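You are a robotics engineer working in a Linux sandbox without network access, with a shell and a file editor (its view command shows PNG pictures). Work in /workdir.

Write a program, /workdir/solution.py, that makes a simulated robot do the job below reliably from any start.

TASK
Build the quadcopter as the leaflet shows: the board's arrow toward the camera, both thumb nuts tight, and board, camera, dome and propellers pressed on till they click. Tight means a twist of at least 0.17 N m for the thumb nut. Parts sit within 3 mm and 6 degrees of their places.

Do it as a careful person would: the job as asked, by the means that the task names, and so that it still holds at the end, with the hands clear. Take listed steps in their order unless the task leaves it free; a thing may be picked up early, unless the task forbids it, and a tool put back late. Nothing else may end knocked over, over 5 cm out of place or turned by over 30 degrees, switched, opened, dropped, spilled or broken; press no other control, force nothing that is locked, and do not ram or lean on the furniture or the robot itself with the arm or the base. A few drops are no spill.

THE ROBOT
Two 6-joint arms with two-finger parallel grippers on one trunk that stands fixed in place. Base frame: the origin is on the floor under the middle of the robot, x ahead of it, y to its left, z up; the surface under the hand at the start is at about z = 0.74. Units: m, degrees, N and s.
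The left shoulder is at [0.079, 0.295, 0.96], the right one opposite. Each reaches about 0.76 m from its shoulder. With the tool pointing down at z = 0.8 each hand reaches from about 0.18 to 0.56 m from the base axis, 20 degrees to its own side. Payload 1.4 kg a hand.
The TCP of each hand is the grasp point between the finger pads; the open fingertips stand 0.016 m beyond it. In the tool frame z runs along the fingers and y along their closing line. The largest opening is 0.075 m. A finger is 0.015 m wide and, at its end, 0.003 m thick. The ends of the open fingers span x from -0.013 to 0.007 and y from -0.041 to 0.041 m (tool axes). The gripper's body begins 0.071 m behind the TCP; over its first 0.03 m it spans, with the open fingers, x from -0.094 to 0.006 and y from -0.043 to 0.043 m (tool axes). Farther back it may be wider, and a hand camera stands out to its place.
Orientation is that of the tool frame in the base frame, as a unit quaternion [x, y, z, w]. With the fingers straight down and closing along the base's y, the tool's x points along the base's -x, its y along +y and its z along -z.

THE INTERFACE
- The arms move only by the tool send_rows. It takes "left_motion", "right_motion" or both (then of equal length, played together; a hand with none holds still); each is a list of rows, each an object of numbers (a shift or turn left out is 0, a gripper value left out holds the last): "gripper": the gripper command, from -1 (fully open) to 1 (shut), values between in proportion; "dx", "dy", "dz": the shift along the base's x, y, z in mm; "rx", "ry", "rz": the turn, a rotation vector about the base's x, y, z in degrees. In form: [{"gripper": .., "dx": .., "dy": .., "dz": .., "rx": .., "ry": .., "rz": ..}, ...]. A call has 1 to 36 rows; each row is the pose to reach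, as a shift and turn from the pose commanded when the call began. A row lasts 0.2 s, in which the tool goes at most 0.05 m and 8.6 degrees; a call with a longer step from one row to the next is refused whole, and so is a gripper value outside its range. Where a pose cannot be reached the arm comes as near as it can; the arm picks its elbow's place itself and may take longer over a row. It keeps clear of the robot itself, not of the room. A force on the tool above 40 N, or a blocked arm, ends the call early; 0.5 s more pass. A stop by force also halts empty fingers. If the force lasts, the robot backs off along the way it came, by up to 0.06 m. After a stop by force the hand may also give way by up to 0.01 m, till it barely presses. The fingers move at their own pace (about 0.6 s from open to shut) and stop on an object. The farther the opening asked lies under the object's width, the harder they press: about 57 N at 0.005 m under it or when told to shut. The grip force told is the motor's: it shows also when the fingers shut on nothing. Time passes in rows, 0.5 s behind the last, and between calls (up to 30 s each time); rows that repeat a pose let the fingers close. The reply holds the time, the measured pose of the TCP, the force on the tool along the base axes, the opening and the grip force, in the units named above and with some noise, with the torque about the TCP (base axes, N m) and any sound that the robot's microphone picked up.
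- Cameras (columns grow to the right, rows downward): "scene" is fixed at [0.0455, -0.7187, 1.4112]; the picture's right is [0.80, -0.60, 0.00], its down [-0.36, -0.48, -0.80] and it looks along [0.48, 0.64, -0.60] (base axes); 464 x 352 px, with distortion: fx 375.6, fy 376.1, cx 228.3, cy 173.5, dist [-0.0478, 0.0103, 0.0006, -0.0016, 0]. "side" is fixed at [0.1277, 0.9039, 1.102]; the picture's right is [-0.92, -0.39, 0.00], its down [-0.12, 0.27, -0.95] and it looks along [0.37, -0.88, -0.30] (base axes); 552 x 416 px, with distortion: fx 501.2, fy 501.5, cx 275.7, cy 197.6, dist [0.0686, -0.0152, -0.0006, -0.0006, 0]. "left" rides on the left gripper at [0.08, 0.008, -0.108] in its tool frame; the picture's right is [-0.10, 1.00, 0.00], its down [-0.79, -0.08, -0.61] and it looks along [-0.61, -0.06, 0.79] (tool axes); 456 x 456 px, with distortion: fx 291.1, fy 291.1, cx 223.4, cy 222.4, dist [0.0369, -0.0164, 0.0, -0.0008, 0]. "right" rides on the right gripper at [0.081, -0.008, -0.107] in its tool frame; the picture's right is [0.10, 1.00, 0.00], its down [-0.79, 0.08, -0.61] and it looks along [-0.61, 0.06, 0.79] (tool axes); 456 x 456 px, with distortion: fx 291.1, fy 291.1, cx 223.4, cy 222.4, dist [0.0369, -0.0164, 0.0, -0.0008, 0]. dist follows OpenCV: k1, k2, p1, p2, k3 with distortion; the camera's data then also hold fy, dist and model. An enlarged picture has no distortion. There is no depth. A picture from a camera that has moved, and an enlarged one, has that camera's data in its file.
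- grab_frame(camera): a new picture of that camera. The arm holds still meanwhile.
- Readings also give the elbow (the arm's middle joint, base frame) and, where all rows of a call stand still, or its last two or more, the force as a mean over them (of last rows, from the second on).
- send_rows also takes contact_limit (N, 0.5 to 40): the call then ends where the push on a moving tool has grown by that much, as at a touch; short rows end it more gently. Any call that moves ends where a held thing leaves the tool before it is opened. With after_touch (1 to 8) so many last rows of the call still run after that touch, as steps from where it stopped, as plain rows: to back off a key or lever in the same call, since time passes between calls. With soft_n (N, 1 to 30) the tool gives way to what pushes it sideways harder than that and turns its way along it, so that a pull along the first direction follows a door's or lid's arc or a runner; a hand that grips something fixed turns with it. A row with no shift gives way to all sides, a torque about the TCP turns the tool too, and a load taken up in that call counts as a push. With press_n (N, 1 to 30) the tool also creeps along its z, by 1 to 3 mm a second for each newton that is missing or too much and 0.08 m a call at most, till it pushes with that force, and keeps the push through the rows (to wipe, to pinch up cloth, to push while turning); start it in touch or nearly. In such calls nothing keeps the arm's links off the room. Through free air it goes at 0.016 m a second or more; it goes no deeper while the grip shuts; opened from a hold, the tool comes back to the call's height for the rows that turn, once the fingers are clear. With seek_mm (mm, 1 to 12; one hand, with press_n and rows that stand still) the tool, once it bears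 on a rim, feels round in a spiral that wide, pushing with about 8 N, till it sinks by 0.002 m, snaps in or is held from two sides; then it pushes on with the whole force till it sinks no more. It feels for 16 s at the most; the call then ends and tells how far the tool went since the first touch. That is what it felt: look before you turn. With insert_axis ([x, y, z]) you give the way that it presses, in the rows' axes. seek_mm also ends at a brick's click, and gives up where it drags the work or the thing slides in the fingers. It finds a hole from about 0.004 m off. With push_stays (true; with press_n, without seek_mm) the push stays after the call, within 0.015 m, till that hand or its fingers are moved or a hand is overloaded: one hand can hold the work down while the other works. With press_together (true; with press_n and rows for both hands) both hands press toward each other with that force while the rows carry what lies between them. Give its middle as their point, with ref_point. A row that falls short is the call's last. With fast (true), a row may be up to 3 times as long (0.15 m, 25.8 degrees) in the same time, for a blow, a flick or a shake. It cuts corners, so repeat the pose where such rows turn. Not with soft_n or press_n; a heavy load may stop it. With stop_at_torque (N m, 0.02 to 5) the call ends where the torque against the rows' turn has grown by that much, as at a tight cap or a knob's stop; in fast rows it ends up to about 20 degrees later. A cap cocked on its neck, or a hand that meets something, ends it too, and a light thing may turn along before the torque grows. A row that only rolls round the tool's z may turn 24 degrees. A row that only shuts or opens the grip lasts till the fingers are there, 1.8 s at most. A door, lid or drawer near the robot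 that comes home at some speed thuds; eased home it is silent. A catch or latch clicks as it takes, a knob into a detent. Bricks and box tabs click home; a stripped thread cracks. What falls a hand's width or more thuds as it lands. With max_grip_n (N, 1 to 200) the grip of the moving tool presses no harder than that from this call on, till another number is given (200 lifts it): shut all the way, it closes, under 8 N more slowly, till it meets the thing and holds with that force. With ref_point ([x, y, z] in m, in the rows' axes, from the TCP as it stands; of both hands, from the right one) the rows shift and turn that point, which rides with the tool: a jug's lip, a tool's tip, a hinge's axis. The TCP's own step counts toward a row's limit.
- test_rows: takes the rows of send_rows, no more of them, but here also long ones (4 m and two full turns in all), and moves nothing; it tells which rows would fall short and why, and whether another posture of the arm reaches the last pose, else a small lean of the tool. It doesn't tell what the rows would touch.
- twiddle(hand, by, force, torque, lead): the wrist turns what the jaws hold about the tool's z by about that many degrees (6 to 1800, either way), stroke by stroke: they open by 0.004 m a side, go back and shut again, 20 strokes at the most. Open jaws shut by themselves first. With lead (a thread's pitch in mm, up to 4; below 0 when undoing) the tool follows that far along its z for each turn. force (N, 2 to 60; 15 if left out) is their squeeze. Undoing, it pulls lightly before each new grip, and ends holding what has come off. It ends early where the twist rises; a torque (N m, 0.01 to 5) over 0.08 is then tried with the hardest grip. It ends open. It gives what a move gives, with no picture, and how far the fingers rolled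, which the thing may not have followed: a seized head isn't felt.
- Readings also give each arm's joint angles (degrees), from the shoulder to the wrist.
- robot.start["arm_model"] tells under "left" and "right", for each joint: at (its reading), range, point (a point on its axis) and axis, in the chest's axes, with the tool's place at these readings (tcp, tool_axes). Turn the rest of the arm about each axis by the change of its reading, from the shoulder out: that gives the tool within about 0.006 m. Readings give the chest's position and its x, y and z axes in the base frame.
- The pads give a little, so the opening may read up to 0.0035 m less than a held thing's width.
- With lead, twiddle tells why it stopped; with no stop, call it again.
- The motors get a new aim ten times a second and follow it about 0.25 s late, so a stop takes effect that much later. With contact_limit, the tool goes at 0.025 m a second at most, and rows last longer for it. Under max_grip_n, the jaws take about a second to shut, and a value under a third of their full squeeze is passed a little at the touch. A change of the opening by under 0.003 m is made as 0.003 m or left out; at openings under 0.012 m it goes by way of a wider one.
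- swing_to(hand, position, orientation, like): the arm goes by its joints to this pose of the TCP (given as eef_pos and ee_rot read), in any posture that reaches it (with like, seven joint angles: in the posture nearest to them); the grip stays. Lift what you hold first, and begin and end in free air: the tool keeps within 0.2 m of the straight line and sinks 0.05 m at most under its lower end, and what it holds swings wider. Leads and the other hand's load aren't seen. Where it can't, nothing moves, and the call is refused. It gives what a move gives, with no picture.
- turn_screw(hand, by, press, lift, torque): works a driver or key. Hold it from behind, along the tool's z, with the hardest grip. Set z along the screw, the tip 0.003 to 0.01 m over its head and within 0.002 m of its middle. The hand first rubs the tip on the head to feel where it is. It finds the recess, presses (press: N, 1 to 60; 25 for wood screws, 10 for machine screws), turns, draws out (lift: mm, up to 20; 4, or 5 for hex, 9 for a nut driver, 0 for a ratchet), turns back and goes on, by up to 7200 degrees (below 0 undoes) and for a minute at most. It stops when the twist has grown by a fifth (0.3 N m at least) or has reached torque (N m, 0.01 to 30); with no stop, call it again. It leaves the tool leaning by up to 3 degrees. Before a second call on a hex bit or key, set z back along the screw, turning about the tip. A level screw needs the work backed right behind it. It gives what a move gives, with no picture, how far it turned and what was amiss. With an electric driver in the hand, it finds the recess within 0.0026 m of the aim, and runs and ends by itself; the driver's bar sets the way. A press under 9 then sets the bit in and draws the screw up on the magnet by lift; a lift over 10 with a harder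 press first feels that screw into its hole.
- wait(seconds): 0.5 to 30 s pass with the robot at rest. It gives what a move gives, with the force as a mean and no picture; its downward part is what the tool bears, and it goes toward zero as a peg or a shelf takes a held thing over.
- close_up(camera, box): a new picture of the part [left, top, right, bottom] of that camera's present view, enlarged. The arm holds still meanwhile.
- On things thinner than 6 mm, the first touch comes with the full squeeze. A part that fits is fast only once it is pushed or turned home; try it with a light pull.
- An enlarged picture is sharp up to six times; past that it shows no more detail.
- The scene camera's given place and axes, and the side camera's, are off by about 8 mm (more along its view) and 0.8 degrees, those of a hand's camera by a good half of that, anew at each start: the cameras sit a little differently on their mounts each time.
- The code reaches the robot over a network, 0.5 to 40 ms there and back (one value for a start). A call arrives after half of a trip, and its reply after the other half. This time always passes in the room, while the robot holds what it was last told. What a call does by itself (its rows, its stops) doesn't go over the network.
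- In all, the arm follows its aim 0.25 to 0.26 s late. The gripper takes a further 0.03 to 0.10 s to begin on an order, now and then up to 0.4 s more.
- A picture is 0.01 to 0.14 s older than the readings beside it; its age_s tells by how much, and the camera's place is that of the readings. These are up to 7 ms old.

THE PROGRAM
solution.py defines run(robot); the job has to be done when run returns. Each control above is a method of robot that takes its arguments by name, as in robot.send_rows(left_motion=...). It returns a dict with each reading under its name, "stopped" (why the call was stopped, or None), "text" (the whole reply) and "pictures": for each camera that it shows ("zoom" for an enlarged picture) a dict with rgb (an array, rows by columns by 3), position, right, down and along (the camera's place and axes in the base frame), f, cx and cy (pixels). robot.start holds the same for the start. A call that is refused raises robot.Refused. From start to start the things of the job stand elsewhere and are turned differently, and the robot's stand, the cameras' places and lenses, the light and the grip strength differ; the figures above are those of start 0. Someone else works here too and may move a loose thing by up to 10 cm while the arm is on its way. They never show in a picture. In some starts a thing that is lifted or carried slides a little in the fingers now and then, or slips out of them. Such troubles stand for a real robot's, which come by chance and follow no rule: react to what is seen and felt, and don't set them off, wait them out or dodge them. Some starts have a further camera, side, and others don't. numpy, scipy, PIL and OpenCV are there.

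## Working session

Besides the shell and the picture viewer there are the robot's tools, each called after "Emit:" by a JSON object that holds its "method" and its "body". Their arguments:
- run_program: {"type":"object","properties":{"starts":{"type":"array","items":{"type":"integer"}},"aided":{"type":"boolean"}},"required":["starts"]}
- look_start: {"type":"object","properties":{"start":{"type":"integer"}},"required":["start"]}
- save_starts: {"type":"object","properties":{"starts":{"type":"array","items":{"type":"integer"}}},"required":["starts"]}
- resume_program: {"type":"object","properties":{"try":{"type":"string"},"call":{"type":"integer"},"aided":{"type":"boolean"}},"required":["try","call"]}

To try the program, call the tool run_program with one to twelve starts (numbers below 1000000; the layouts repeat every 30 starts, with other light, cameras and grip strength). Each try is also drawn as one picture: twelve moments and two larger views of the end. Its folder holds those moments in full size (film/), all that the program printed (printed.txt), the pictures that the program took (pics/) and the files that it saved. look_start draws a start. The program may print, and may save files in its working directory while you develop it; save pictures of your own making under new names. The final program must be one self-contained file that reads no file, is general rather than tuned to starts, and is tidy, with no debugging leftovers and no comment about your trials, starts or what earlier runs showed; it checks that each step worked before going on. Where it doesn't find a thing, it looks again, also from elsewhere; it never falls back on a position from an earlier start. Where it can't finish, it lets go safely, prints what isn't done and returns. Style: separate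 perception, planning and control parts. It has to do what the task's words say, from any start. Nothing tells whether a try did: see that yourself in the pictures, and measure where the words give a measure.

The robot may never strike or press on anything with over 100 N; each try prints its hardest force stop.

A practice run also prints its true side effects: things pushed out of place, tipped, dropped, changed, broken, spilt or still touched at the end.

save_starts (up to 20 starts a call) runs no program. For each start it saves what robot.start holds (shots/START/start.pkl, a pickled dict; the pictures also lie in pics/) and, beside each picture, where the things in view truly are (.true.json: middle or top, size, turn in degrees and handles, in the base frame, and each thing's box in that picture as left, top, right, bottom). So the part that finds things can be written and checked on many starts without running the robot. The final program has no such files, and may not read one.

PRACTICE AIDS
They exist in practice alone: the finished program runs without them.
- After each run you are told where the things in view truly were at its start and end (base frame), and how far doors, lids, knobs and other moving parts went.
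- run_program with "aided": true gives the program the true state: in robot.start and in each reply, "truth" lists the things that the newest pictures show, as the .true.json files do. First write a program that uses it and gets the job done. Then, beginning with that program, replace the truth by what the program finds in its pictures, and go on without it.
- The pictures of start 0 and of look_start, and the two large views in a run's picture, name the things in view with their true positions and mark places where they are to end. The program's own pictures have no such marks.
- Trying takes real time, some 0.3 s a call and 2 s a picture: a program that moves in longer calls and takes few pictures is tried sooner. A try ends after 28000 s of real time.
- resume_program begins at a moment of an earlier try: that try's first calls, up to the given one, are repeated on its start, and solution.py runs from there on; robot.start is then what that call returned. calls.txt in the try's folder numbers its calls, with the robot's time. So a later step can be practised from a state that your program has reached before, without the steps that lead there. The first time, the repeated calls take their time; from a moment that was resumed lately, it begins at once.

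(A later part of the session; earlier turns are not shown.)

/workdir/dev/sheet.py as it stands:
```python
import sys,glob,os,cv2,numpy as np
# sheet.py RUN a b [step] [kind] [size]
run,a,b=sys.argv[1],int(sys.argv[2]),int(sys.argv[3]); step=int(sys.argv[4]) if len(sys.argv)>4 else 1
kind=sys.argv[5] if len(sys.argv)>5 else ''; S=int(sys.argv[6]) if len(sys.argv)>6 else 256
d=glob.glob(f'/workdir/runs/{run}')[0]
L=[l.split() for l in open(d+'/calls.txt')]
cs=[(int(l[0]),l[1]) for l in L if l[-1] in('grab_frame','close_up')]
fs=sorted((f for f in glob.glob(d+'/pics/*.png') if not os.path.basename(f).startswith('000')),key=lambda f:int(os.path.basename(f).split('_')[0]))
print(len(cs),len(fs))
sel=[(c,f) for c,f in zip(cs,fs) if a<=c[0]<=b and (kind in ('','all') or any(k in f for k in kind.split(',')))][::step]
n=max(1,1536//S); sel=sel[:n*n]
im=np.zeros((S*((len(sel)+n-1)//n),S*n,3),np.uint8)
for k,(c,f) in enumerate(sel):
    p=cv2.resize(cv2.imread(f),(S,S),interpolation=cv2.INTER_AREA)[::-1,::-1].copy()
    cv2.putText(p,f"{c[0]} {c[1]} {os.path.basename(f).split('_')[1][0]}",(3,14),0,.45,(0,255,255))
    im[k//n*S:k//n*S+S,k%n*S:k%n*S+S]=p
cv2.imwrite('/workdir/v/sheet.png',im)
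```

View /workdir/runs/078_start347/film.png

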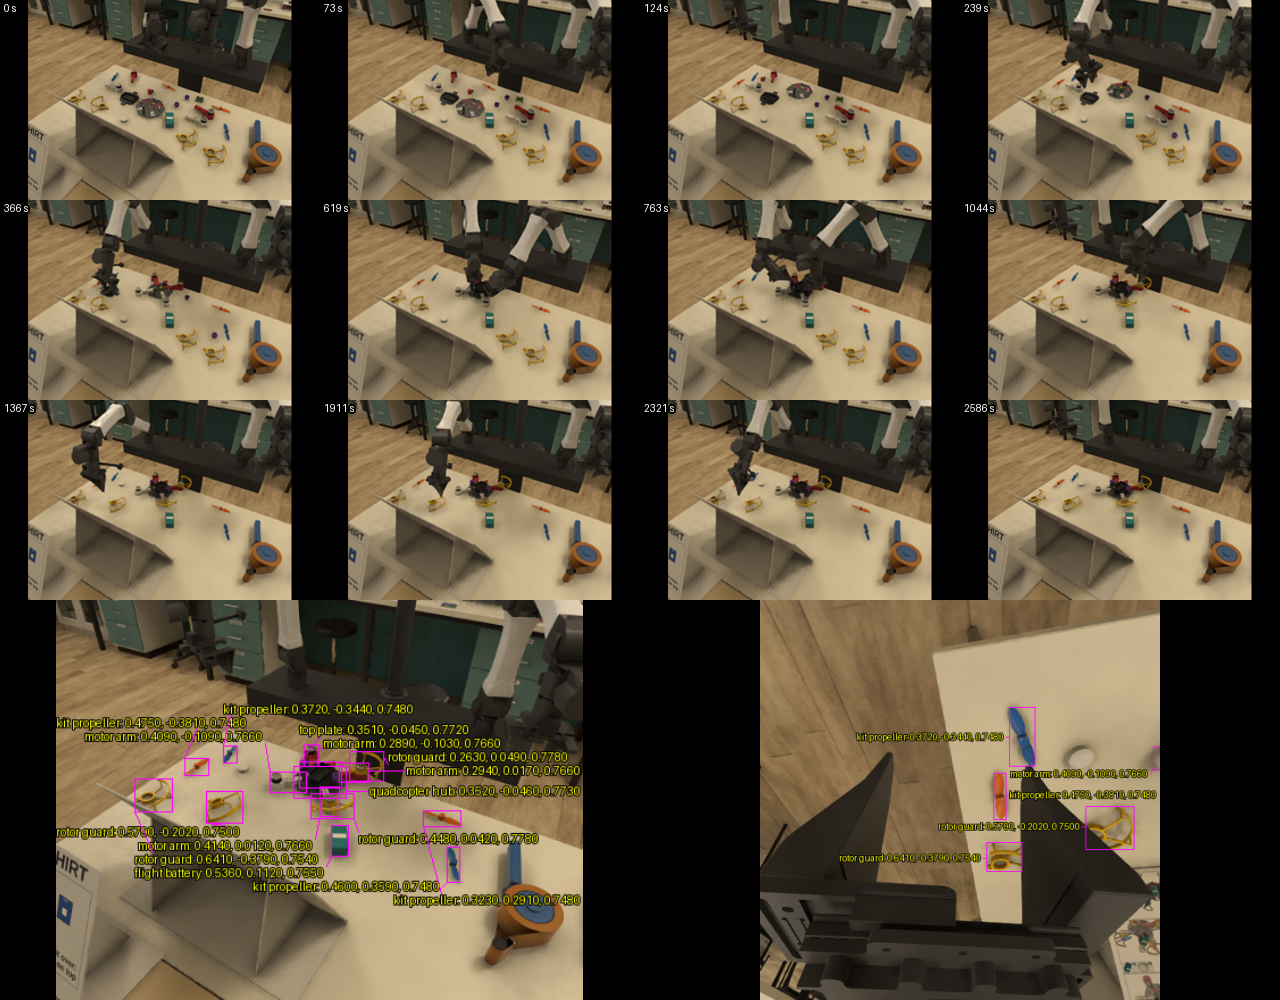

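```bash
cd /workdir && sed -n 1,260p src/j_job.py
```

```text
# ======================================================================================
# Control: moving over the table, searching, and moving parts about
# ======================================================================================

# Where a hand looks from (x, y to its own side, z, heading to its own side, tilt); the first is where it rests.
STATIONS = [(0.27, 0.42, 0.97, 15, 0), (0.28, 0.12, 0.97, -15, 0), (0.46, 0.16, 0.94, -15, 8),
            (0.47, 0.4, 0.94, 10, 8), (0.33, 0.2, 0.93, -95, 0), (0.56, 0.28, 0.93, 0, 22), (0.55, 0.1, 0.93, -20, 25),
            (0.4, 0.3, 0.95, 0, 0)]
# The height over the table above which nothing of the kit stands.
CARRY = 0.085


class Setback(Exception):
    """A step went wrong; it may be tried again."""


def alike(a, b, distance):
    """Whether two poses lie within a distance of each other, and less than an eighth of a turn apart."""
    return length((a - b)[:3, 3]) < distance and length(turn_of(a[:3, :3].T @ b[:3, :3])) < 45 * DEG


def station(hand, index):
    """The pose of a station, drawn in as far as the arm's reach asks."""
    x, y, z, heading, tilt = STATIONS[index]
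    poses = [aimed((x - back, y * hand.side, z), heading * hand.side, tilt) for back in np.arange(0, 0.08, 0.01)]
    return next((T for T in poses if hand.gauge.margin(T) > 8), max(poses, key=hand.gauge.margin))


class Handler:
    """Brings the hands to places, looks for parts, picks them up and sets them down."""

    def __init__(self, robot):
        self.hands = [Hand(robot, name) for name in HANDS]
        self.scene, self.planner = Scene(self.hands), None

    def other(self, hand):
        return self.hands[1] if hand is self.hands[0] else self.hands[0]

    @staticmethod
    def lowest(hand, T):
        """The height over the table of the lowest point of the gripper or of what it holds, with the tool at T."""
        load = [] if hand.held is None else [apply(hand.held.local, hand.held.model.corners)]
        return apply(T, np.vstack([GRIPPER_POINTS + GRIPPER_SLIDES * hand.opening, *load]))[:, 2].min() - TABLE

    def above(self, hand, T, height=CARRY):
        return raised(T, max(0.0, height - self.lowest(hand, T)))

    @staticmethod
    def go(hand, goal, **options):
        if not hand.line(goal, **options):
            raise Setback(f'the {hand.name} hand was stopped')

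    def go_exactly(self, hand, goal):
        """Goes slowly to a pose, and makes up for what the hand then falls short of it or overshoots."""
        aim = goal
        for attempt in range(5):
            self.go(hand, aim, step=0.012, free=attempt == 0)
            miss = goal[:3, 3] - hand.T[:3, 3]
            log('take error', twist_of(inv(goal) @ hand.T) / U)
            if length(miss) < 2.3 * MM:
                return
            aim = pose(None, np.clip(0.6 * miss, -3 * MM, 3 * MM)) @ aim
        if length(miss) > 5 * MM:
            raise Setback(f'something is in the way of the {hand.name} hand')

    def rise(self, hand):
        if self.lowest(hand, hand.T) < CARRY - 0.01:
            self.go(hand, self.above(hand, hand.T), free=False)

    def travel(self, hand, goal, opening=None):
        """Rises, if need be, and goes over everything to a pose; empty fingers go to an opening on the way."""
        self.rise(hand)
        hand.get_in_step()
        path = [self.above(hand, T) for T in hand.sweep(self.above(hand, goal))]
        if not hand.follow(path, opening=None if hand.held else opening):
            raise Setback(f'the {hand.name} hand was stopped on its way')

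    def rest(self, hand):
        if length(hand.T[:2, 3] - station(hand, 0)[:2, 3]) > 0.03:
            self.travel(hand, station(hand, 0), WIDE)

    def look_from(self, hand, T):
        self.rest(self.other(hand))
        self.travel(hand, T, WIDE)
        self.scene.look(hand)

    def survey(self):
        """Calibrates both cameras and looks over the table."""
        for hand in self.hands:
            self.rest(self.other(hand))
            for index in (2, 7, 3):
                self.travel(hand, station(hand, index), WIDE)
                if self.scene.calibrate(hand):
                    break
            for index in (2, 6, 1, 4, 0, 3, 5):
                self.look_from(hand, station(hand, index))
        for part in self.scene.parts:
            if part.state == 'unseen':
                self.search(part)
        self.scene.map_table()
        self.planner = Planner(self.scene)

    def viewpoints(self, spot):
        """Hands and their poses that show a spot from various sides."""
        for swing, hand in itertools.product((0, 50, -50), sorted(self.hands, key=lambda h: -h.side * spot[1])):
            heading = math.degrees(math.atan2(*(spot - hand.linkage.foot)[1::-1])) + swing
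            poses = (aimed(spot, heading, tilt) @ place(0.022, 0, -0.175) for tilt in range(0, 50, 10))
            yield from itertools.islice(((hand, T) for T in poses if hand.gauge.margin(T) > 6), 1)

    def search(self, part):
        """Looks for a missing part where it seemed to show, where it was last, and then everywhere."""
        def missing():
            return len(self.scene.those('unseen', part.kind, part.colour))

        before, visited = missing(), []
        views = [] if part.local is None else list(itertools.islice(self.viewpoints(part.middle), 3))
        views += [(hand, station(hand, index)) for hand in self.hands for index in (2, 6, 5, 3, 7, 1, 4, 0)]
        while views and missing() >= before:
            spot = self.scene.hint(part, visited)
            if spot is not None and len(visited) < 6:
                visited.append(spot)
                views[:0] = itertools.islice(self.viewpoints(spot), 2)
            hand, T = views.pop(0)
            self.look_from(hand, T)
            if missing() >= before and part.state == 'unseen' and part.local is not None:
                self.scene.find_askew(hand, part)
        part.sought = missing() >= before

    def approach(self, move, opening):
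        """Comes down to a part, looking again on the way."""
        hand, part, planned = move.hand, move.part, move.part.T
        self.rest(self.other(hand))
        self.travel(hand, planned @ move.tool, opening)
        self.scene.look(hand)
        seen = part.root.state != 'unseen' and self.scene.inspect(hand, part)
        if part.root.state == 'unseen':
            raise Setback(f'the {part} is not where it was')
        if not alike(part.T, planned, 0.012) or not self.planner.can_take(move):
            raise Setback(f'the {part} does not lie as planned')
        T, top = part.T @ move.tool, apply(part.T, part.model.corners)[:, 2].max() - TABLE
        self.go(hand, pose(None, (top + 0.008 - self.lowest(hand, T)) * part.up / part.up[2]) @ T)
        again = self.scene.inspect(hand, part)
        if not (seen if again is None else again) or not alike(part.T, planned, 0.03):
            raise Setback(f'the {part} is not where it was')
        self.go_exactly(hand, part.T @ move.tool)

    def rake(self, move):
        """Draws a part over the table with the shut fingertips, and looks whether it came along."""
        hand, part = move.hand, move.part
        self.approach(move, 0)
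        before, start = part.T, raised(part.T @ move.tool, -3 * MM)
        part.state, part.local = 'unseen', move.goal
        self.go(hand, start, free=False)
        self.go(hand, pose(None, move.stroke) @ start, step=0.005, free=False)
        self.go(hand, pose(None, -0.005 * unit(move.stroke)) @ raised(hand.T, 0.012), free=False)
        self.search(part)
        log('RAKED', part, part.state, before[:2, 3] * 100, yaw_of(before), part.T[:2, 3] * 100, yaw_of(part.T), move.goal[:2, 3] * 100, yaw_of(move.goal))
        if length(part.T[:3, 3] - before[:3, 3]) < 8 * MM:
            raise Setback(f'the {part} did not come along')

    def grip(self, move):
        """Shuts the fingers on a part, and checks by their opening that they have it."""
        hand, part = move.hand, move.part
        self.approach(move, move.width + 2 * TAKE_GAP)
        hand.set_opening(0)
        log('gripped', part, hand.opening / MM, move.width / MM)
        if not -0.005 < hand.opening - move.width < 0.003:
            hand.set_opening(move.width + 2 * TAKE_GAP)
            self.scene.belief.doubt(part.root, 5, 5)
            raise Setback(f'the fingers missed the {part}')

    def take(self, move):
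        hand, part = move.hand, move.part
        self.grip(move)
        local = inv(hand.T) @ part.T
        local[1, 3] -= (local @ move.tool)[1, 3]
        part.state, part.parent, part.local = 'held', hand, local
        hand.held, hand.taken, hand.width, hand.balks = part, local, hand.opening, 0
        self.go(hand, self.above(hand, hand.T))
        self.check_held(hand)

    def check_held(self, hand, target=None):
        """Sees how the part lies in the fingers, and where the target is."""
        if not hand.holding or not self.scene.inspect_held(hand):
            raise Setback(f'the {hand.held} is not held as it should be')
        if target is not None and not self.scene.inspect_target(hand, target):
            raise Setback(f'the {target} is not where it was')

    def let_go(self, hand, parent=None):
        part, T = hand.held, hand.held.T
        hand.set_opening(hand.opening + 2 * LEAVE_GAP + 2 * MM)
        hand.held, part.parent, part.state = None, parent, 'mounted' if parent else 'loose'
        part.local = place(*T[:2, 3], TABLE, yaw_of(T)) if parent is None else inv(parent.T) @ T
        self.scene.belief.forget(part, 2, 3)

    def bring(self, move, goal):
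        """Carries the held part over a goal, and checks that there still is room."""
        hand = move.hand
        self.rest(self.other(hand))
        self.planner.can_leave(move, goal())
        self.travel(hand, goal() @ move.tool)
        self.scene.look(hand)
        self.check_held(hand)
        if self.scene.hub.state == 'unseen' or not self.planner.can_leave(move, goal()):
            raise Setback(f'there is no room for the {move.part}')

    def set_down(self, move):
        hand = move.hand
        self.bring(move, lambda: move.goal)
        T = move.goal @ move.tool
        self.go(hand, raised(T, 0.01 - self.lowest(hand, T)))
        self.check_held(hand)
        self.go(hand, raised(T, -0.001 - self.lowest(hand, T)), step=0.005, free=False)
        log('DOWN', self.lowest(hand, hand.T) / MM)
        if self.lowest(hand, hand.T) > 6 * MM:
            raise Setback(f'something lies under the {move.part}')
        self.let_go(hand)
        if tilt_of(move.goal) > 20:
            move.part.state, move.part.local = 'unseen', move.goal
        if abs(hand.T[2, 1]) > 0.5:
            # One finger is under the part, and has to be drawn out first.
            self.go(hand, hand.T @ place(z=-0.03), free=False)
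        self.rise(hand)
        self.scene.look(hand)


# ======================================================================================
# Control: building
# ======================================================================================

# The twist beyond that of the running nut at which it counts as tight (N m); the margin is for the reading's noise.
TIGHT = 0.25
# The pushes that are tried in turn until a part clicks (N).
PUSHES, SHOVE = (15, 23, 30), 33
# The height over its seat down to which a nut is run before it is made tight.
NEARLY_DOWN = 2 * MM
# The weights with which the frame is held on the table while a nut is run down, and while it is made tight (N).
BEARINGS = (12, 22)
# How far a motor may stand aside before its arm is set straight, and before that counts as a fault.
STRAIGHT, CROOKED = 1 * MM, 2.7 * MM
MOST_STEPS, MOST_SETBACKS, MOST_CHECKS = 180, 30, 4


def on_nut(nut, heading):
    """The tool pose for turning a nut on its stud."""
    return aimed(nut.T[:3, 3] + (0, 0, 21.5 * MM), heading) @ place(2 * MM)


class Builder(Handler):
    """Fills the leaflet's seats in their order."""

    def __init__(self, robot):
        super().__init__(robot)
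        self.steps = leaflet(self.scene.hub)
        self.arms = next(step for step in self.steps if step[0].kind == 'arm')
        self.running, self.checks = {hand: [0.08] for hand in self.hands}, collections.Counter()
        # What may end a step early: one of its checks, a refused call, or a computation with too little to go on.
        self.troubles = (Setback, robot.Refused, ValueError, cv2.error)

    def mount(self, move):
```

```bash
cd /workdir && awk '$2>=1080 && $2<=1330' runs/078_start347/calls.txt | awk '{printf "%s:%s:%s ", $1,$2,substr($4,1,4)}' | cut -c1-3500; echo; a=$(awk '$2>=1130{print $1; exit}' runs/078_start347/calls.txt); b=$(awk '$2>=1400{print $1; exit}' runs/078_start347/calls.txt); echo $a $b; python3 dev/sheet.py 078_start347 $a $b 1 right 256
```

```text
1064:1080.0:send 1065:1081.2:send 1066:1084.3:send 1067:1085.3:wait 1068:1085.3:grab 1069:1086.5:clos 1070:1089.5:send 1071:1090.6:wait 1072:1090.6:grab 1073:1090.7:clos 1074:1091.8:send 1075:1091.9:clos 1076:1092.8:send 1077:1094.3:send 1078:1095.5:send 1079:1095.5:clos 1080:1099.1:send 1081:1100.2:wait 1082:1100.2:grab 1083:1100.3:clos 1084:1101.5:send 1085:1101.6:clos 1086:1102.7:send 1087:1103.7:send 1088:1105.0:send 1089:1105.0:grab 1090:1138.9:send 1091:1139.9:wait 1092:1139.9:grab 1093:1140.1:clos 1094:1141.2:send 1095:1141.2:clos 1096:1142.7:send 1097:1143.4:send 1098:1146.0:send 1099:1146.7:send 1100:1147.9:send 1101:1151.1:send 1102:1151.1:grab 1103:1152.2:clos 1104:1183.5:send 1105:1183.6:grab 1106:1183.7:clos 1107:1184.8:send 1108:1184.9:clos 1109:1186.6:send 1110:1187.3:send 1111:1188.0:send 1112:1188.8:send 1113:1190.1:send 1114:1190.8:send 1115:1192.0:send 1116:1194.1:send 1117:1194.2:grab 1118:1195.2:clos 1119:1228.5:send 1120:1229.5:wait 1121:1229.5:grab 1122:1229.8:clos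 1123:1230.8:send 1124:1230.8:clos 1125:1232.3:send 1126:1233.0:send 1127:1234.5:send 1128:1235.2:send 1129:1236.3:send 1130:1239.7:send 1131:1240.7:wait 1132:1240.7:grab 1133:1241.8:clos 1134:1275.1:send 1135:1275.1:grab 1136:1275.3:clos 1137:1276.4:send 1138:1276.5:clos 1139:1278.2:send 1140:1278.9:send 1141:1280.2:send 1142:1281.0:send 1143:1282.4:send 1144:1285.8:send 1145:1285.8:grab 1146:1286.8:clos 1147:1319.9:send 1148:1320.9:wait 1149:1320.9:grab 1150:1321.1:clos 1151:1322.3:send 1152:1322.3:clos 1153:1324.0:send 1154:1324.7:send 1155:1326.4:send 1156:1327.2:send 1157:1328.3:send 

1090 1178
564 564
```

View /workdir/v/sheet.png

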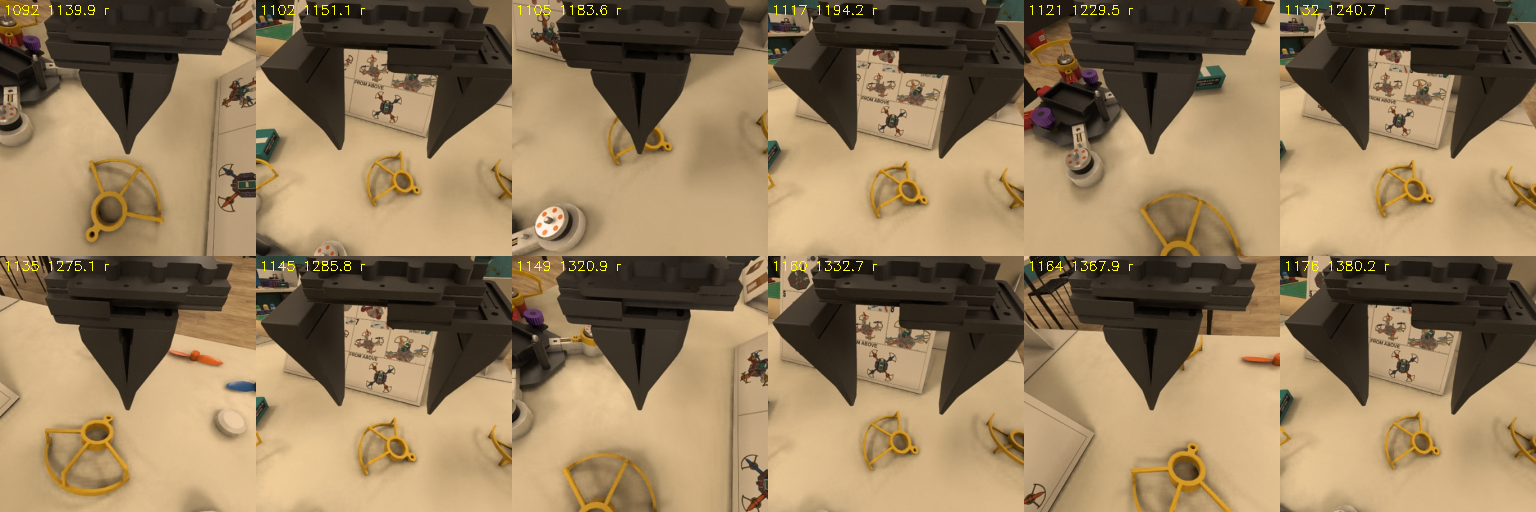

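```bash
cd /workdir && sed -n 330,657p src/h_plan.py
```

```text
        yield T @ lie


# The rough shape of the finished quadcopter.
FINISHED = Model([prism(circle(0, 0, 75), 0, 65, 'grey'),
                  *[prism(circle(REACH, 0, 60), 0, 57, 'grey').turned(yaw) for yaw in ARM_COLOURS]])


class Planner:
    """Chooses the moves that fill the seats, and those that make way for them; it shuns what has failed before."""

    def __init__(self, scene):
        self.scene, self.site, self.failures = scene, None, []
        self.grips = {kind: Grips.of_loose(part, upright_holds(kind), np.eye(4))
                      for kind, part in {part.kind: part for part in scene.parts}.items()}
        # Wherever the table is not known to be bare, a thing may stand on it.
        self.unknown = Relief([], GRID[0, 0], np.array(GRID.shape[:2]) * CELL + 1e-6, CELL, 0)
        self.unknown.heights[~scene.bare] = TABLE + 0.13

    def room(self, without, under_way=False, more=()):
        """The room among all parts but one, and more bodies."""
        parts = [p for p in self.scene.parts if p.root.state == 'loose' and not (p is without or p.rides_on(without))]
        bodies = [(p.model, p.T) for p in parts] + list(more)
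        return Room(bodies, self.unknown, under_way or without.state == 'held')

    def cut_off(self):
        """The loose parts that would be out of the hands' reach behind the finished quadcopter, the nearest first."""
        room, parts = Room([(FINISHED, self.site)], self.unknown), []
        for part in sorted(self.scene.those('loose'), key=lambda part: part.T[0, 3]):
            if part.T[0, 3] > self.site[0, 3] + 0.1 and part.kind != 'hub':
                if min(costs.min() for costs in self._takes(room, part)[1].values()) > 15:
                    parts.append(part)
        return parts

    def _grips(self, part):
        """The grips on a loose part, were it to lie as it does on a free table."""
        if part.fallen:
            return Grips.of_loose(part, fallen_holds(part.kind), part.T, 5 * MM, part.up)
        return self.grips[part.kind]

    def _takes(self, room, part, lie=None):
        """The grips that a part may be held with, to be seated or else to be left in a lie, and each hand's costs."""
        if part.state == 'held':
            grips = Grips.of_held(part) if lie is None else Grips.of_held(part).slanted(lie)
            return grips, {part.parent: grips.costs}
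        grips = self.grips[part.kind]
        if part.askew and lie is not None:
            grips = Grips.of_askew(part, room).slanted(lie)
        return grips, {hand: grips.costs + room.costs(hand, part.T @ grips.picks, grips.widths + 2 * TAKE_GAP)
                       + self._shunned(hand, part, grips.picks) for hand in self.scene.hands}

    def _shunned(self, hand, part, tools):
        """The cost of tool poses on a part for being like those with which a hand has failed there."""
        return sum(1.5 * (np.sum(tools[..., :3, :3] * failure.tool[:3, :3], axis=(-2, -1)) > 2.97)
                   for failure in self.failures if failure.part is part and failure.hand is hand)

    def direct(self, part, goals, steepest, watched=None):
        """The best move of a part to any of some poses, with the tool tilted by no more than steepest; or None.

        A part that is to be watched on the way should lie neither beyond the hand's camera nor behind the fingers.
        """
        room, best = self.room(part), None
        grips, hands = self._takes(room, part)
        for hand, takes in hands.items():
            usable = np.nonzero(np.isfinite(takes) & (steepness(grips.tools) <= steepest))[0]
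            usable = usable[np.argsort(takes[usable])[:60]]
            for goal in goals if len(usable) else ():
                tools = goal @ grips.tools[usable]
                costs = takes[usable] + room.costs(hand, tools, grips.widths[usable] + 2 * LEAVE_GAP)
                if watched:
                    ahead = np.sum((watched.T[:3, 3] - tools[:, :3, 3]) * tools[:, :3, 0], axis=1)
                    costs += np.maximum(np.where(ahead > 0, 150, 30) * (np.abs(ahead) - 0.07), 0)
                k = usable[np.argmin(costs)]
                if costs.min() < (best.cost if best else np.inf):
                    best = Move(costs.min(), hand, part, grips.tools[k], grips.widths[k], goal)
        return best

    def can_take(self, move):
        """Whether the hand of a move can still come down on its part."""
        room, opening = self.room(move.part, under_way=True), move.width + 2 * TAKE_GAP - 2 * MM
        return np.isfinite(room.costs(move.hand, (move.part.T @ move.tool)[None], opening)[0])

    def can_leave(self, move, goal):
        """Suits a move to how its part now lies in the fingers, and tells whether there is room at the goal."""
        room = self.room(move.part)
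        held = self._takes(room, move.part, None if move.seat else goal)[0]
        costs = held.costs + room.costs(move.hand, goal @ held.tools, held.widths + 2 * LEAVE_GAP - 2 * MM)
        if not np.isfinite(costs).any():
            return False
        move.tool = held.tools[np.argmin(costs)]
        return not self.blockers(move.part, goal)

    def blockers(self, part, goal):
        """The loose parts that lie where a part is to go."""
        needed = Relief.of_table([(part.model, goal)]).grown(4 * MM)
        return [other for other in self.in_zone(needed) if other is not part]

    def under_holder(self, move):
        """The loose parts that are in the way of the other hand when it holds the hub down for a move."""
        holder = next(hand for hand in self.scene.hands if hand is not move.hand)
        cloud = gripper_cloud((self.scene.hub.T @ holding_down(holder))[None], 0)
        return [part for part in self.scene.those('loose') if part.kind not in ('hub', 'camera')
                and Relief.of_table([(part.model, part.T)]).grown(10 * MM).clearance(cloud)[0] < 6 * MM]

    def centring(self, arm):
        """The best grip that shuts on a mounted arm's motor from both sides of the arm; or None."""
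        grips, room = self.grips['arm'], self.room(arm)
        grips = grips.only((np.abs(grips.tools[:, 1, 1]) > 0.99) & (grips.widths > 0.025))
        return cheapest(Move(cost, hand, arm, tool, width, arm.T) for hand in self.scene.hands for cost, tool, width
                        in zip(grips.costs + room.costs(hand, arm.T @ grips.tools, grips.widths + 2 * TAKE_GAP),
                               grips.tools, grips.widths))

    def pushing(self, part):
        """The best way to set the shut fingertips on top of a part; or None."""
        top = (0, 0, part.model.corners[:, 2].max())
        tools = np.array([aimed(top, heading) @ place(-PINCH[0], 0, -16 * MM) for heading in ANY])
        room = self.room(part)
        return cheapest(Move(cost, hand, part, tool, 0, part.T) for hand in self.scene.hands
                        for cost, tool in zip(room.costs(hand, part.T @ tools, 0), tools))

    def onward(self, hand, seats):
        """Where to go with a part that is still held after a setback: on to its place if it can, else aside."""
        part, hub, move = hand.held, self.scene.hub, None
        hand.balks += 1
        if hand.balks < 3:
            move = (self.direct(hub, [self.site], 50) if part is hub else
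                    self._seating([(seat, part) for seat in seats if str(seat) == str(part) and not seat.part], 26))
        return move or self.aside(part)

    def clear(self, parts, lane=None):
        """A move that sets one of some parts aside, and not into a lane; or None."""
        return next(filter(None, (self.aside(part, lane=lane) for part in parts)), None)

    def overreach(self, T):
        """How far a place on the table lies beyond the easy reach of both arms."""
        return max(0.0, min(length(T[:2, 3] - hand.linkage.foot[:2]) for hand in self.scene.hands) - EASY_REACH)

    def rake(self, part, swings=(0,), nearer=False):
        """The best stroke of the shut fingertips that brings a part to where it can be gripped; or None.

        It goes toward the arm's foot, or at one of some angles to that way. With nearer, it is enough that a part
        which is far away comes closer.
        """
        room, grips, moves = self.room(part), self._grips(part), []
        anyhow = {hand: grips.costs for hand in self.scene.hands}
        unsure = np.mean(self.unknown.under(apply(part.T, part.model.corners)) > TABLE)
        for hand, swing in itertools.product(self.scene.hands, swings):
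            heading = math.degrees(math.atan2(*(part.middle - hand.linkage.foot)[1::-1]))
            toward, best = -rz(heading + swing)[:, 0], {}
            found = [hook for hook in hooks(part, heading, toward) if hand.gauge.margin(hook[0]) > 0]
            costs = room.costs(hand, np.array([tool for tool, _, _ in found]), 0) if found else []
            for (tool, spot, own_cost), cost in zip(found, costs):
                key = tuple(np.rint(spot[:2] / 0.01))
                cost += own_cost + self._shunned(hand, part, inv(part.T) @ tool)
                if cost < best.get(key, (np.inf,))[0]:
                    best[key] = cost, tool, spot
            for cost, tool, spot in best.values():
                for count, T in zip(range(1, 10), slide(part, spot, 0.01 * toward)):
                    stroke, corners = (0.01 * count + 0.007) * toward, apply(T, part.model.corners)
                    if (room.relief.under(corners).max() > TABLE or abs(yaw_of(T @ inv(part.T))) > 40
                            or swing and np.mean(self.unknown.under(corners) > TABLE) > unsure
                            or np.isinf(room.costs(hand, pose(None, stroke) @ tool, 0)[0])):
                        break
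                    later = self._cheapest(room, T @ grips.tools, grips.widths + 2 * TAKE_GAP, anyhow)[0]
                    gain = self.overreach(part.T) - self.overreach(T)
                    if nearer and gain > 6 * MM:
                        later = min(later, 30 - 200 * gain)
                    later += 0.1 * count + 4 * (room.margins[1].under(corners).max() > TABLE)
                    moves.append(Move(cost + later, hand, part, inv(part.T) @ tool, 0, T, stroke))
        return cheapest(moves)

    def uncover(self, part):
        """A move toward getting at a part that can't be gripped: it clears the way to it, or rakes it free."""
        offset = min((hand.linkage.foot - part.middle for hand in self.scene.hands), key=length)
        extent = (-110, 130, -110, 110) if part.fallen else (-50, 190, -65, 65)
        lane = Relief.of_table([(Model([box(*extent, 0, 90, 'grey')]),
                                 place(*part.middle[:2], TABLE, math.degrees(math.atan2(offset[1], offset[0]))))])
        others = sorted((other for other in self.in_zone(lane) if other is not part),
                        key=lambda other: length(other.middle - part.middle))
        tools = raised(part.T @ self._grips(part).tools, 0.07)
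        if not len(tools):
            return self.clear(others, lane)
        if max(hand.gauge.margin(tools).max() for hand in self.scene.hands) > 3:
            return self.clear(others, lane) or self.rake(part, range(0, 360, 45))
        return self.rake(part) or self.clear(others, lane) or self.rake(part, (0, 30, -30, 60, -60, 80, -80), True)

    def site_move(self):
        """The next move toward having the hub on its site."""
        hub = self.scene.hub
        return (self.clear(self.in_zone(self.zone(self.site, 95))) or self.direct(hub, [self.site], 24)
                or self.direct(hub, [self.site], 48) or self.clear(self.in_zone(self.zone(self.site)))
                or self.aside(hub, [self.site], 48) or self.uncover(hub))

    def next_move(self, seats):
        """The best move that fills one of the seats, or else one that prepares for it; None if there is neither."""
        hub, site = self.scene.hub, self.site if self.site is not None else self.choose_site()
        loose = [part for part in self.scene.those('loose') if part is not hub]
        move = (self.clear([part for part in loose if part.askew])
                or cheapest(self.aside(part) for part in loose if self.blockers(part, part.T)))
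        if move:
            return move
        off_site = length(hub.T[:2, 3] - site[:2, 3]) > 0.015 or abs(wrap(yaw_of(inv(site) @ hub.T))) > 8
        if not self.scene.those('mounted', 'arm') and (off_site or self.overhang(hub.T, 6) > self.overhang(site, 12)):
            return self.site_move()
        self.site = hub.T
        pairs = [(seat, part) for seat in seats for part in self.scene.those('loose', seat.kind, seat.colour)
                 if not self.blockers(part, seat.T)]
        in_the_way = self.in_zone(self.zone(self.scene.hub.T))
        if seats[0].kind not in ('camera', 'board'):
            far = self.cut_off()
            move = (self.clear([part for part in in_the_way if part.kind != seats[0].kind] + far)
                    or next(filter(None, map(self.uncover, far)), None))
            if move:
                return move
        for steepest in (16, 24):
            move = self._seating(pairs, steepest)
            if move:
                return move.part.kind == 'camera' and self.clear(self.under_holder(move)) or move
            for part in in_the_way + [part for _, part in pairs]:
                goals = [T for seat, same in pairs if same is part for T in seat.poses()[:4]]
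                move = self.aside(part, goals, steepest)
                if move:
                    return move
        return next(filter(None, map(self.uncover, dict.fromkeys([part for _, part in pairs] + in_the_way))), None)

    def _seating(self, pairs, steepest):
        """The best move of a part straight into a seat, among some pairs of a seat and a part; or None."""
        moves = []
        for seat, part in pairs:
            move = None if self.blockers(part, seat.T) else self.direct(part, seat.poses(), steepest, seat.parent)
            if move:
                move.seat = seat
                moves.append(move)
        return cheapest(moves)

    def zone(self, site, radius=None):
        """A relief of the room that the quadcopter needs at a site; with a radius, of that for the hub alone."""
        solids = [prism(circle(0, 0, radius or 105), 0, 90, 'grey')]
        if radius is None:
            solids += [prism(circle(REACH, 0, 72), 0, 90, 'grey').turned(yaw) for yaw in ARM_COLOURS]
        return Relief.of_table([(Model(solids), site)])

    def in_zone(self, zone):
        return [part for part in self.scene.those('loose') if part.kind != 'hub'
                and zone.under(apply(part.T, part.model.corners)).max() > TABLE]

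    def overhang(self, site, radius):
        """The share of some circles (mm) round the motors that is not over the bare table with the hub at a site."""
        rims = [(x * MM, y * MM, 0) for motor in circle(0, 0, REACH, 4, 45) for x, y in circle(*motor, radius, 12)]
        return np.mean(self.unknown.under(apply(site, rims)) > TABLE)

    def choose_site(self):
        """A place for the hub, near the robot with its mast away from it, for which little must be cleared.

        The arms rest on the pods under their motors, so these have to stand on the table.
        """
        def cost(site):
            return (len(self.in_zone(self.zone(site))) + len(self.in_zone(self.zone(site, 95))) + 20 * abs(site[1, 3])
                    + (site[0, 3] / 0.355) ** 10 + 300 * self.overhang(site, 14) + 10 * self.overhang(site, 25))

        self.site = min((place(x, y, TABLE, -90) for x in np.arange(0.355, 0.43, 0.01)
                         for y in (-0.04, -0.02, 0, 0.02, 0.04)), key=cost)
        return self.site

    def aside(self, part, goals=(), steepest=0, lane=None):
        """The best move of a part to a free place off the site, from which it can then go on to one of the goals.

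        A fallen part is stood up there if that can be done, and else laid on a side from which it can be done next.
        """
        room, grips, hands = self.room(part), self.grips[part.kind], self.scene.hands
        onward = {hand: grips.costs for hand in hands}
        if len(goals) and not part.fallen:
            costs = np.where(steepness(grips.tools) <= steepest, grips.costs, np.inf)
            onward = {hand: costs + np.min([room.costs(hand, goal @ grips.tools, grips.widths + 2 * LEAVE_GAP)
                                            for goal in goals], axis=0) for hand in hands}
        move = self._lay(room, part, part.lies[0], lane, grips, onward)
        for lie in part.lies[1:-1] if part.fallen or part.state == 'held' else ():
            if move is None:
                grips = Grips.of_loose(part, fallen_holds(part.kind), lie).slanted(part.lies[0])
                move = self._lay(room, part, lie, lane, grips, {hand: grips.costs for hand in hands})
        return move

    def _places(self, room, part, lie, lane):
        """The poses in which a part may lie free of other things, the best first, and their costs."""
        taken = (room.relief.heights > TABLE) | (self.zone(self.site).heights > TABLE)
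        taken |= cv2.resize(self.unknown.heights, taken.shape[::-1], interpolation=cv2.INTER_NEAREST) > TABLE
        if lane is not None:
            taken |= lane.heights > TABLE
        space = copy.copy(room.relief)
        space.heights = cv2.distanceTransform((~taken).astype(np.uint8), cv2.DIST_L2, 3) * space.cell
        yaws = range(0, 360, 30 if part.period or part.fallen or part.state == 'held' else 360)
        points = itertools.product(np.arange(0.23, 0.6, 0.02), np.arange(-0.54, 0.55, 0.02))
        spots = np.reshape([place(x, y, TABLE, yaw) for x, y in points if space.under(np.array([x, y])) > 0.02
                            for yaw in yaws], (-1, 4, 4))
        covered = footprint(part, lie) @ spots[:, :2, :2].transpose(0, 2, 1) + spots[:, None, :2, 3]
        gaps = space.under(covered).min(axis=1)
        costs = 60 * np.maximum(0.035 - gaps, 0) + 2 * np.linalg.norm(spots[:, :2, 3] - part.T[:2, 3], axis=1)
        for failure in self.failures:
            costs += 4 * (np.linalg.norm(spots[:, :2, 3] - failure.goal[:2, 3], axis=1) < 0.03)
        order = np.array([k for k in np.argsort(costs) if gaps[k] > 0.008], int)
        return spots[order] @ lie, costs[order]

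    def _lay(self, room, part, lie, lane, grips, onward):
        """The best move of a part to a free place, given the grips for taking it again and their later costs."""
        later = room if part.kind == 'hub' else self.room(part, more=[(FINISHED, self.site)])
        (held, takes), (spots, crowding) = self._takes(room, part, lie), self._places(room, part, lie, lane)
        reached, best = np.zeros(len(spots), bool), None
        for hand, costs in takes.items():
            for k in [k for k in np.argsort(costs)[:24] if np.isfinite(costs[k])]:
                reached |= hand.gauge.margin(spots @ held.tools[k]) > 5
        for index in np.nonzero(reached)[0][:400] if len(grips.picks) else ():
            cost, hand, k = self._cheapest(room, spots[index] @ held.tools, held.widths + 2 * LEAVE_GAP, takes)
            cost += crowding[index]
            if cost < (best.cost if best else np.inf):
                cost += self._cheapest(later, spots[index] @ grips.picks, grips.widths + 2 * TAKE_GAP, onward)[0]
                if cost < (best.cost if best else np.inf):
                    best = Move(cost, hand, part, held.picks[k], held.widths[k], spots[index])
        return best

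    @staticmethod
    def _cheapest(room, tools, openings, other_costs):
        """The least cost of some tool poses, given what each costs elsewhere, with its hand and its index."""
        options = []
        for hand, before in other_costs.items():
            ks = np.argsort(np.where(hand.gauge.margin(tools) > 0, before, np.inf))[:8]
            total = before[ks] + room.costs(hand, tools[ks], openings[ks])
            options.append((total.min(), hand, ks[np.argmin(total)]))
        return min(options, key=lambda option: option[0])
```

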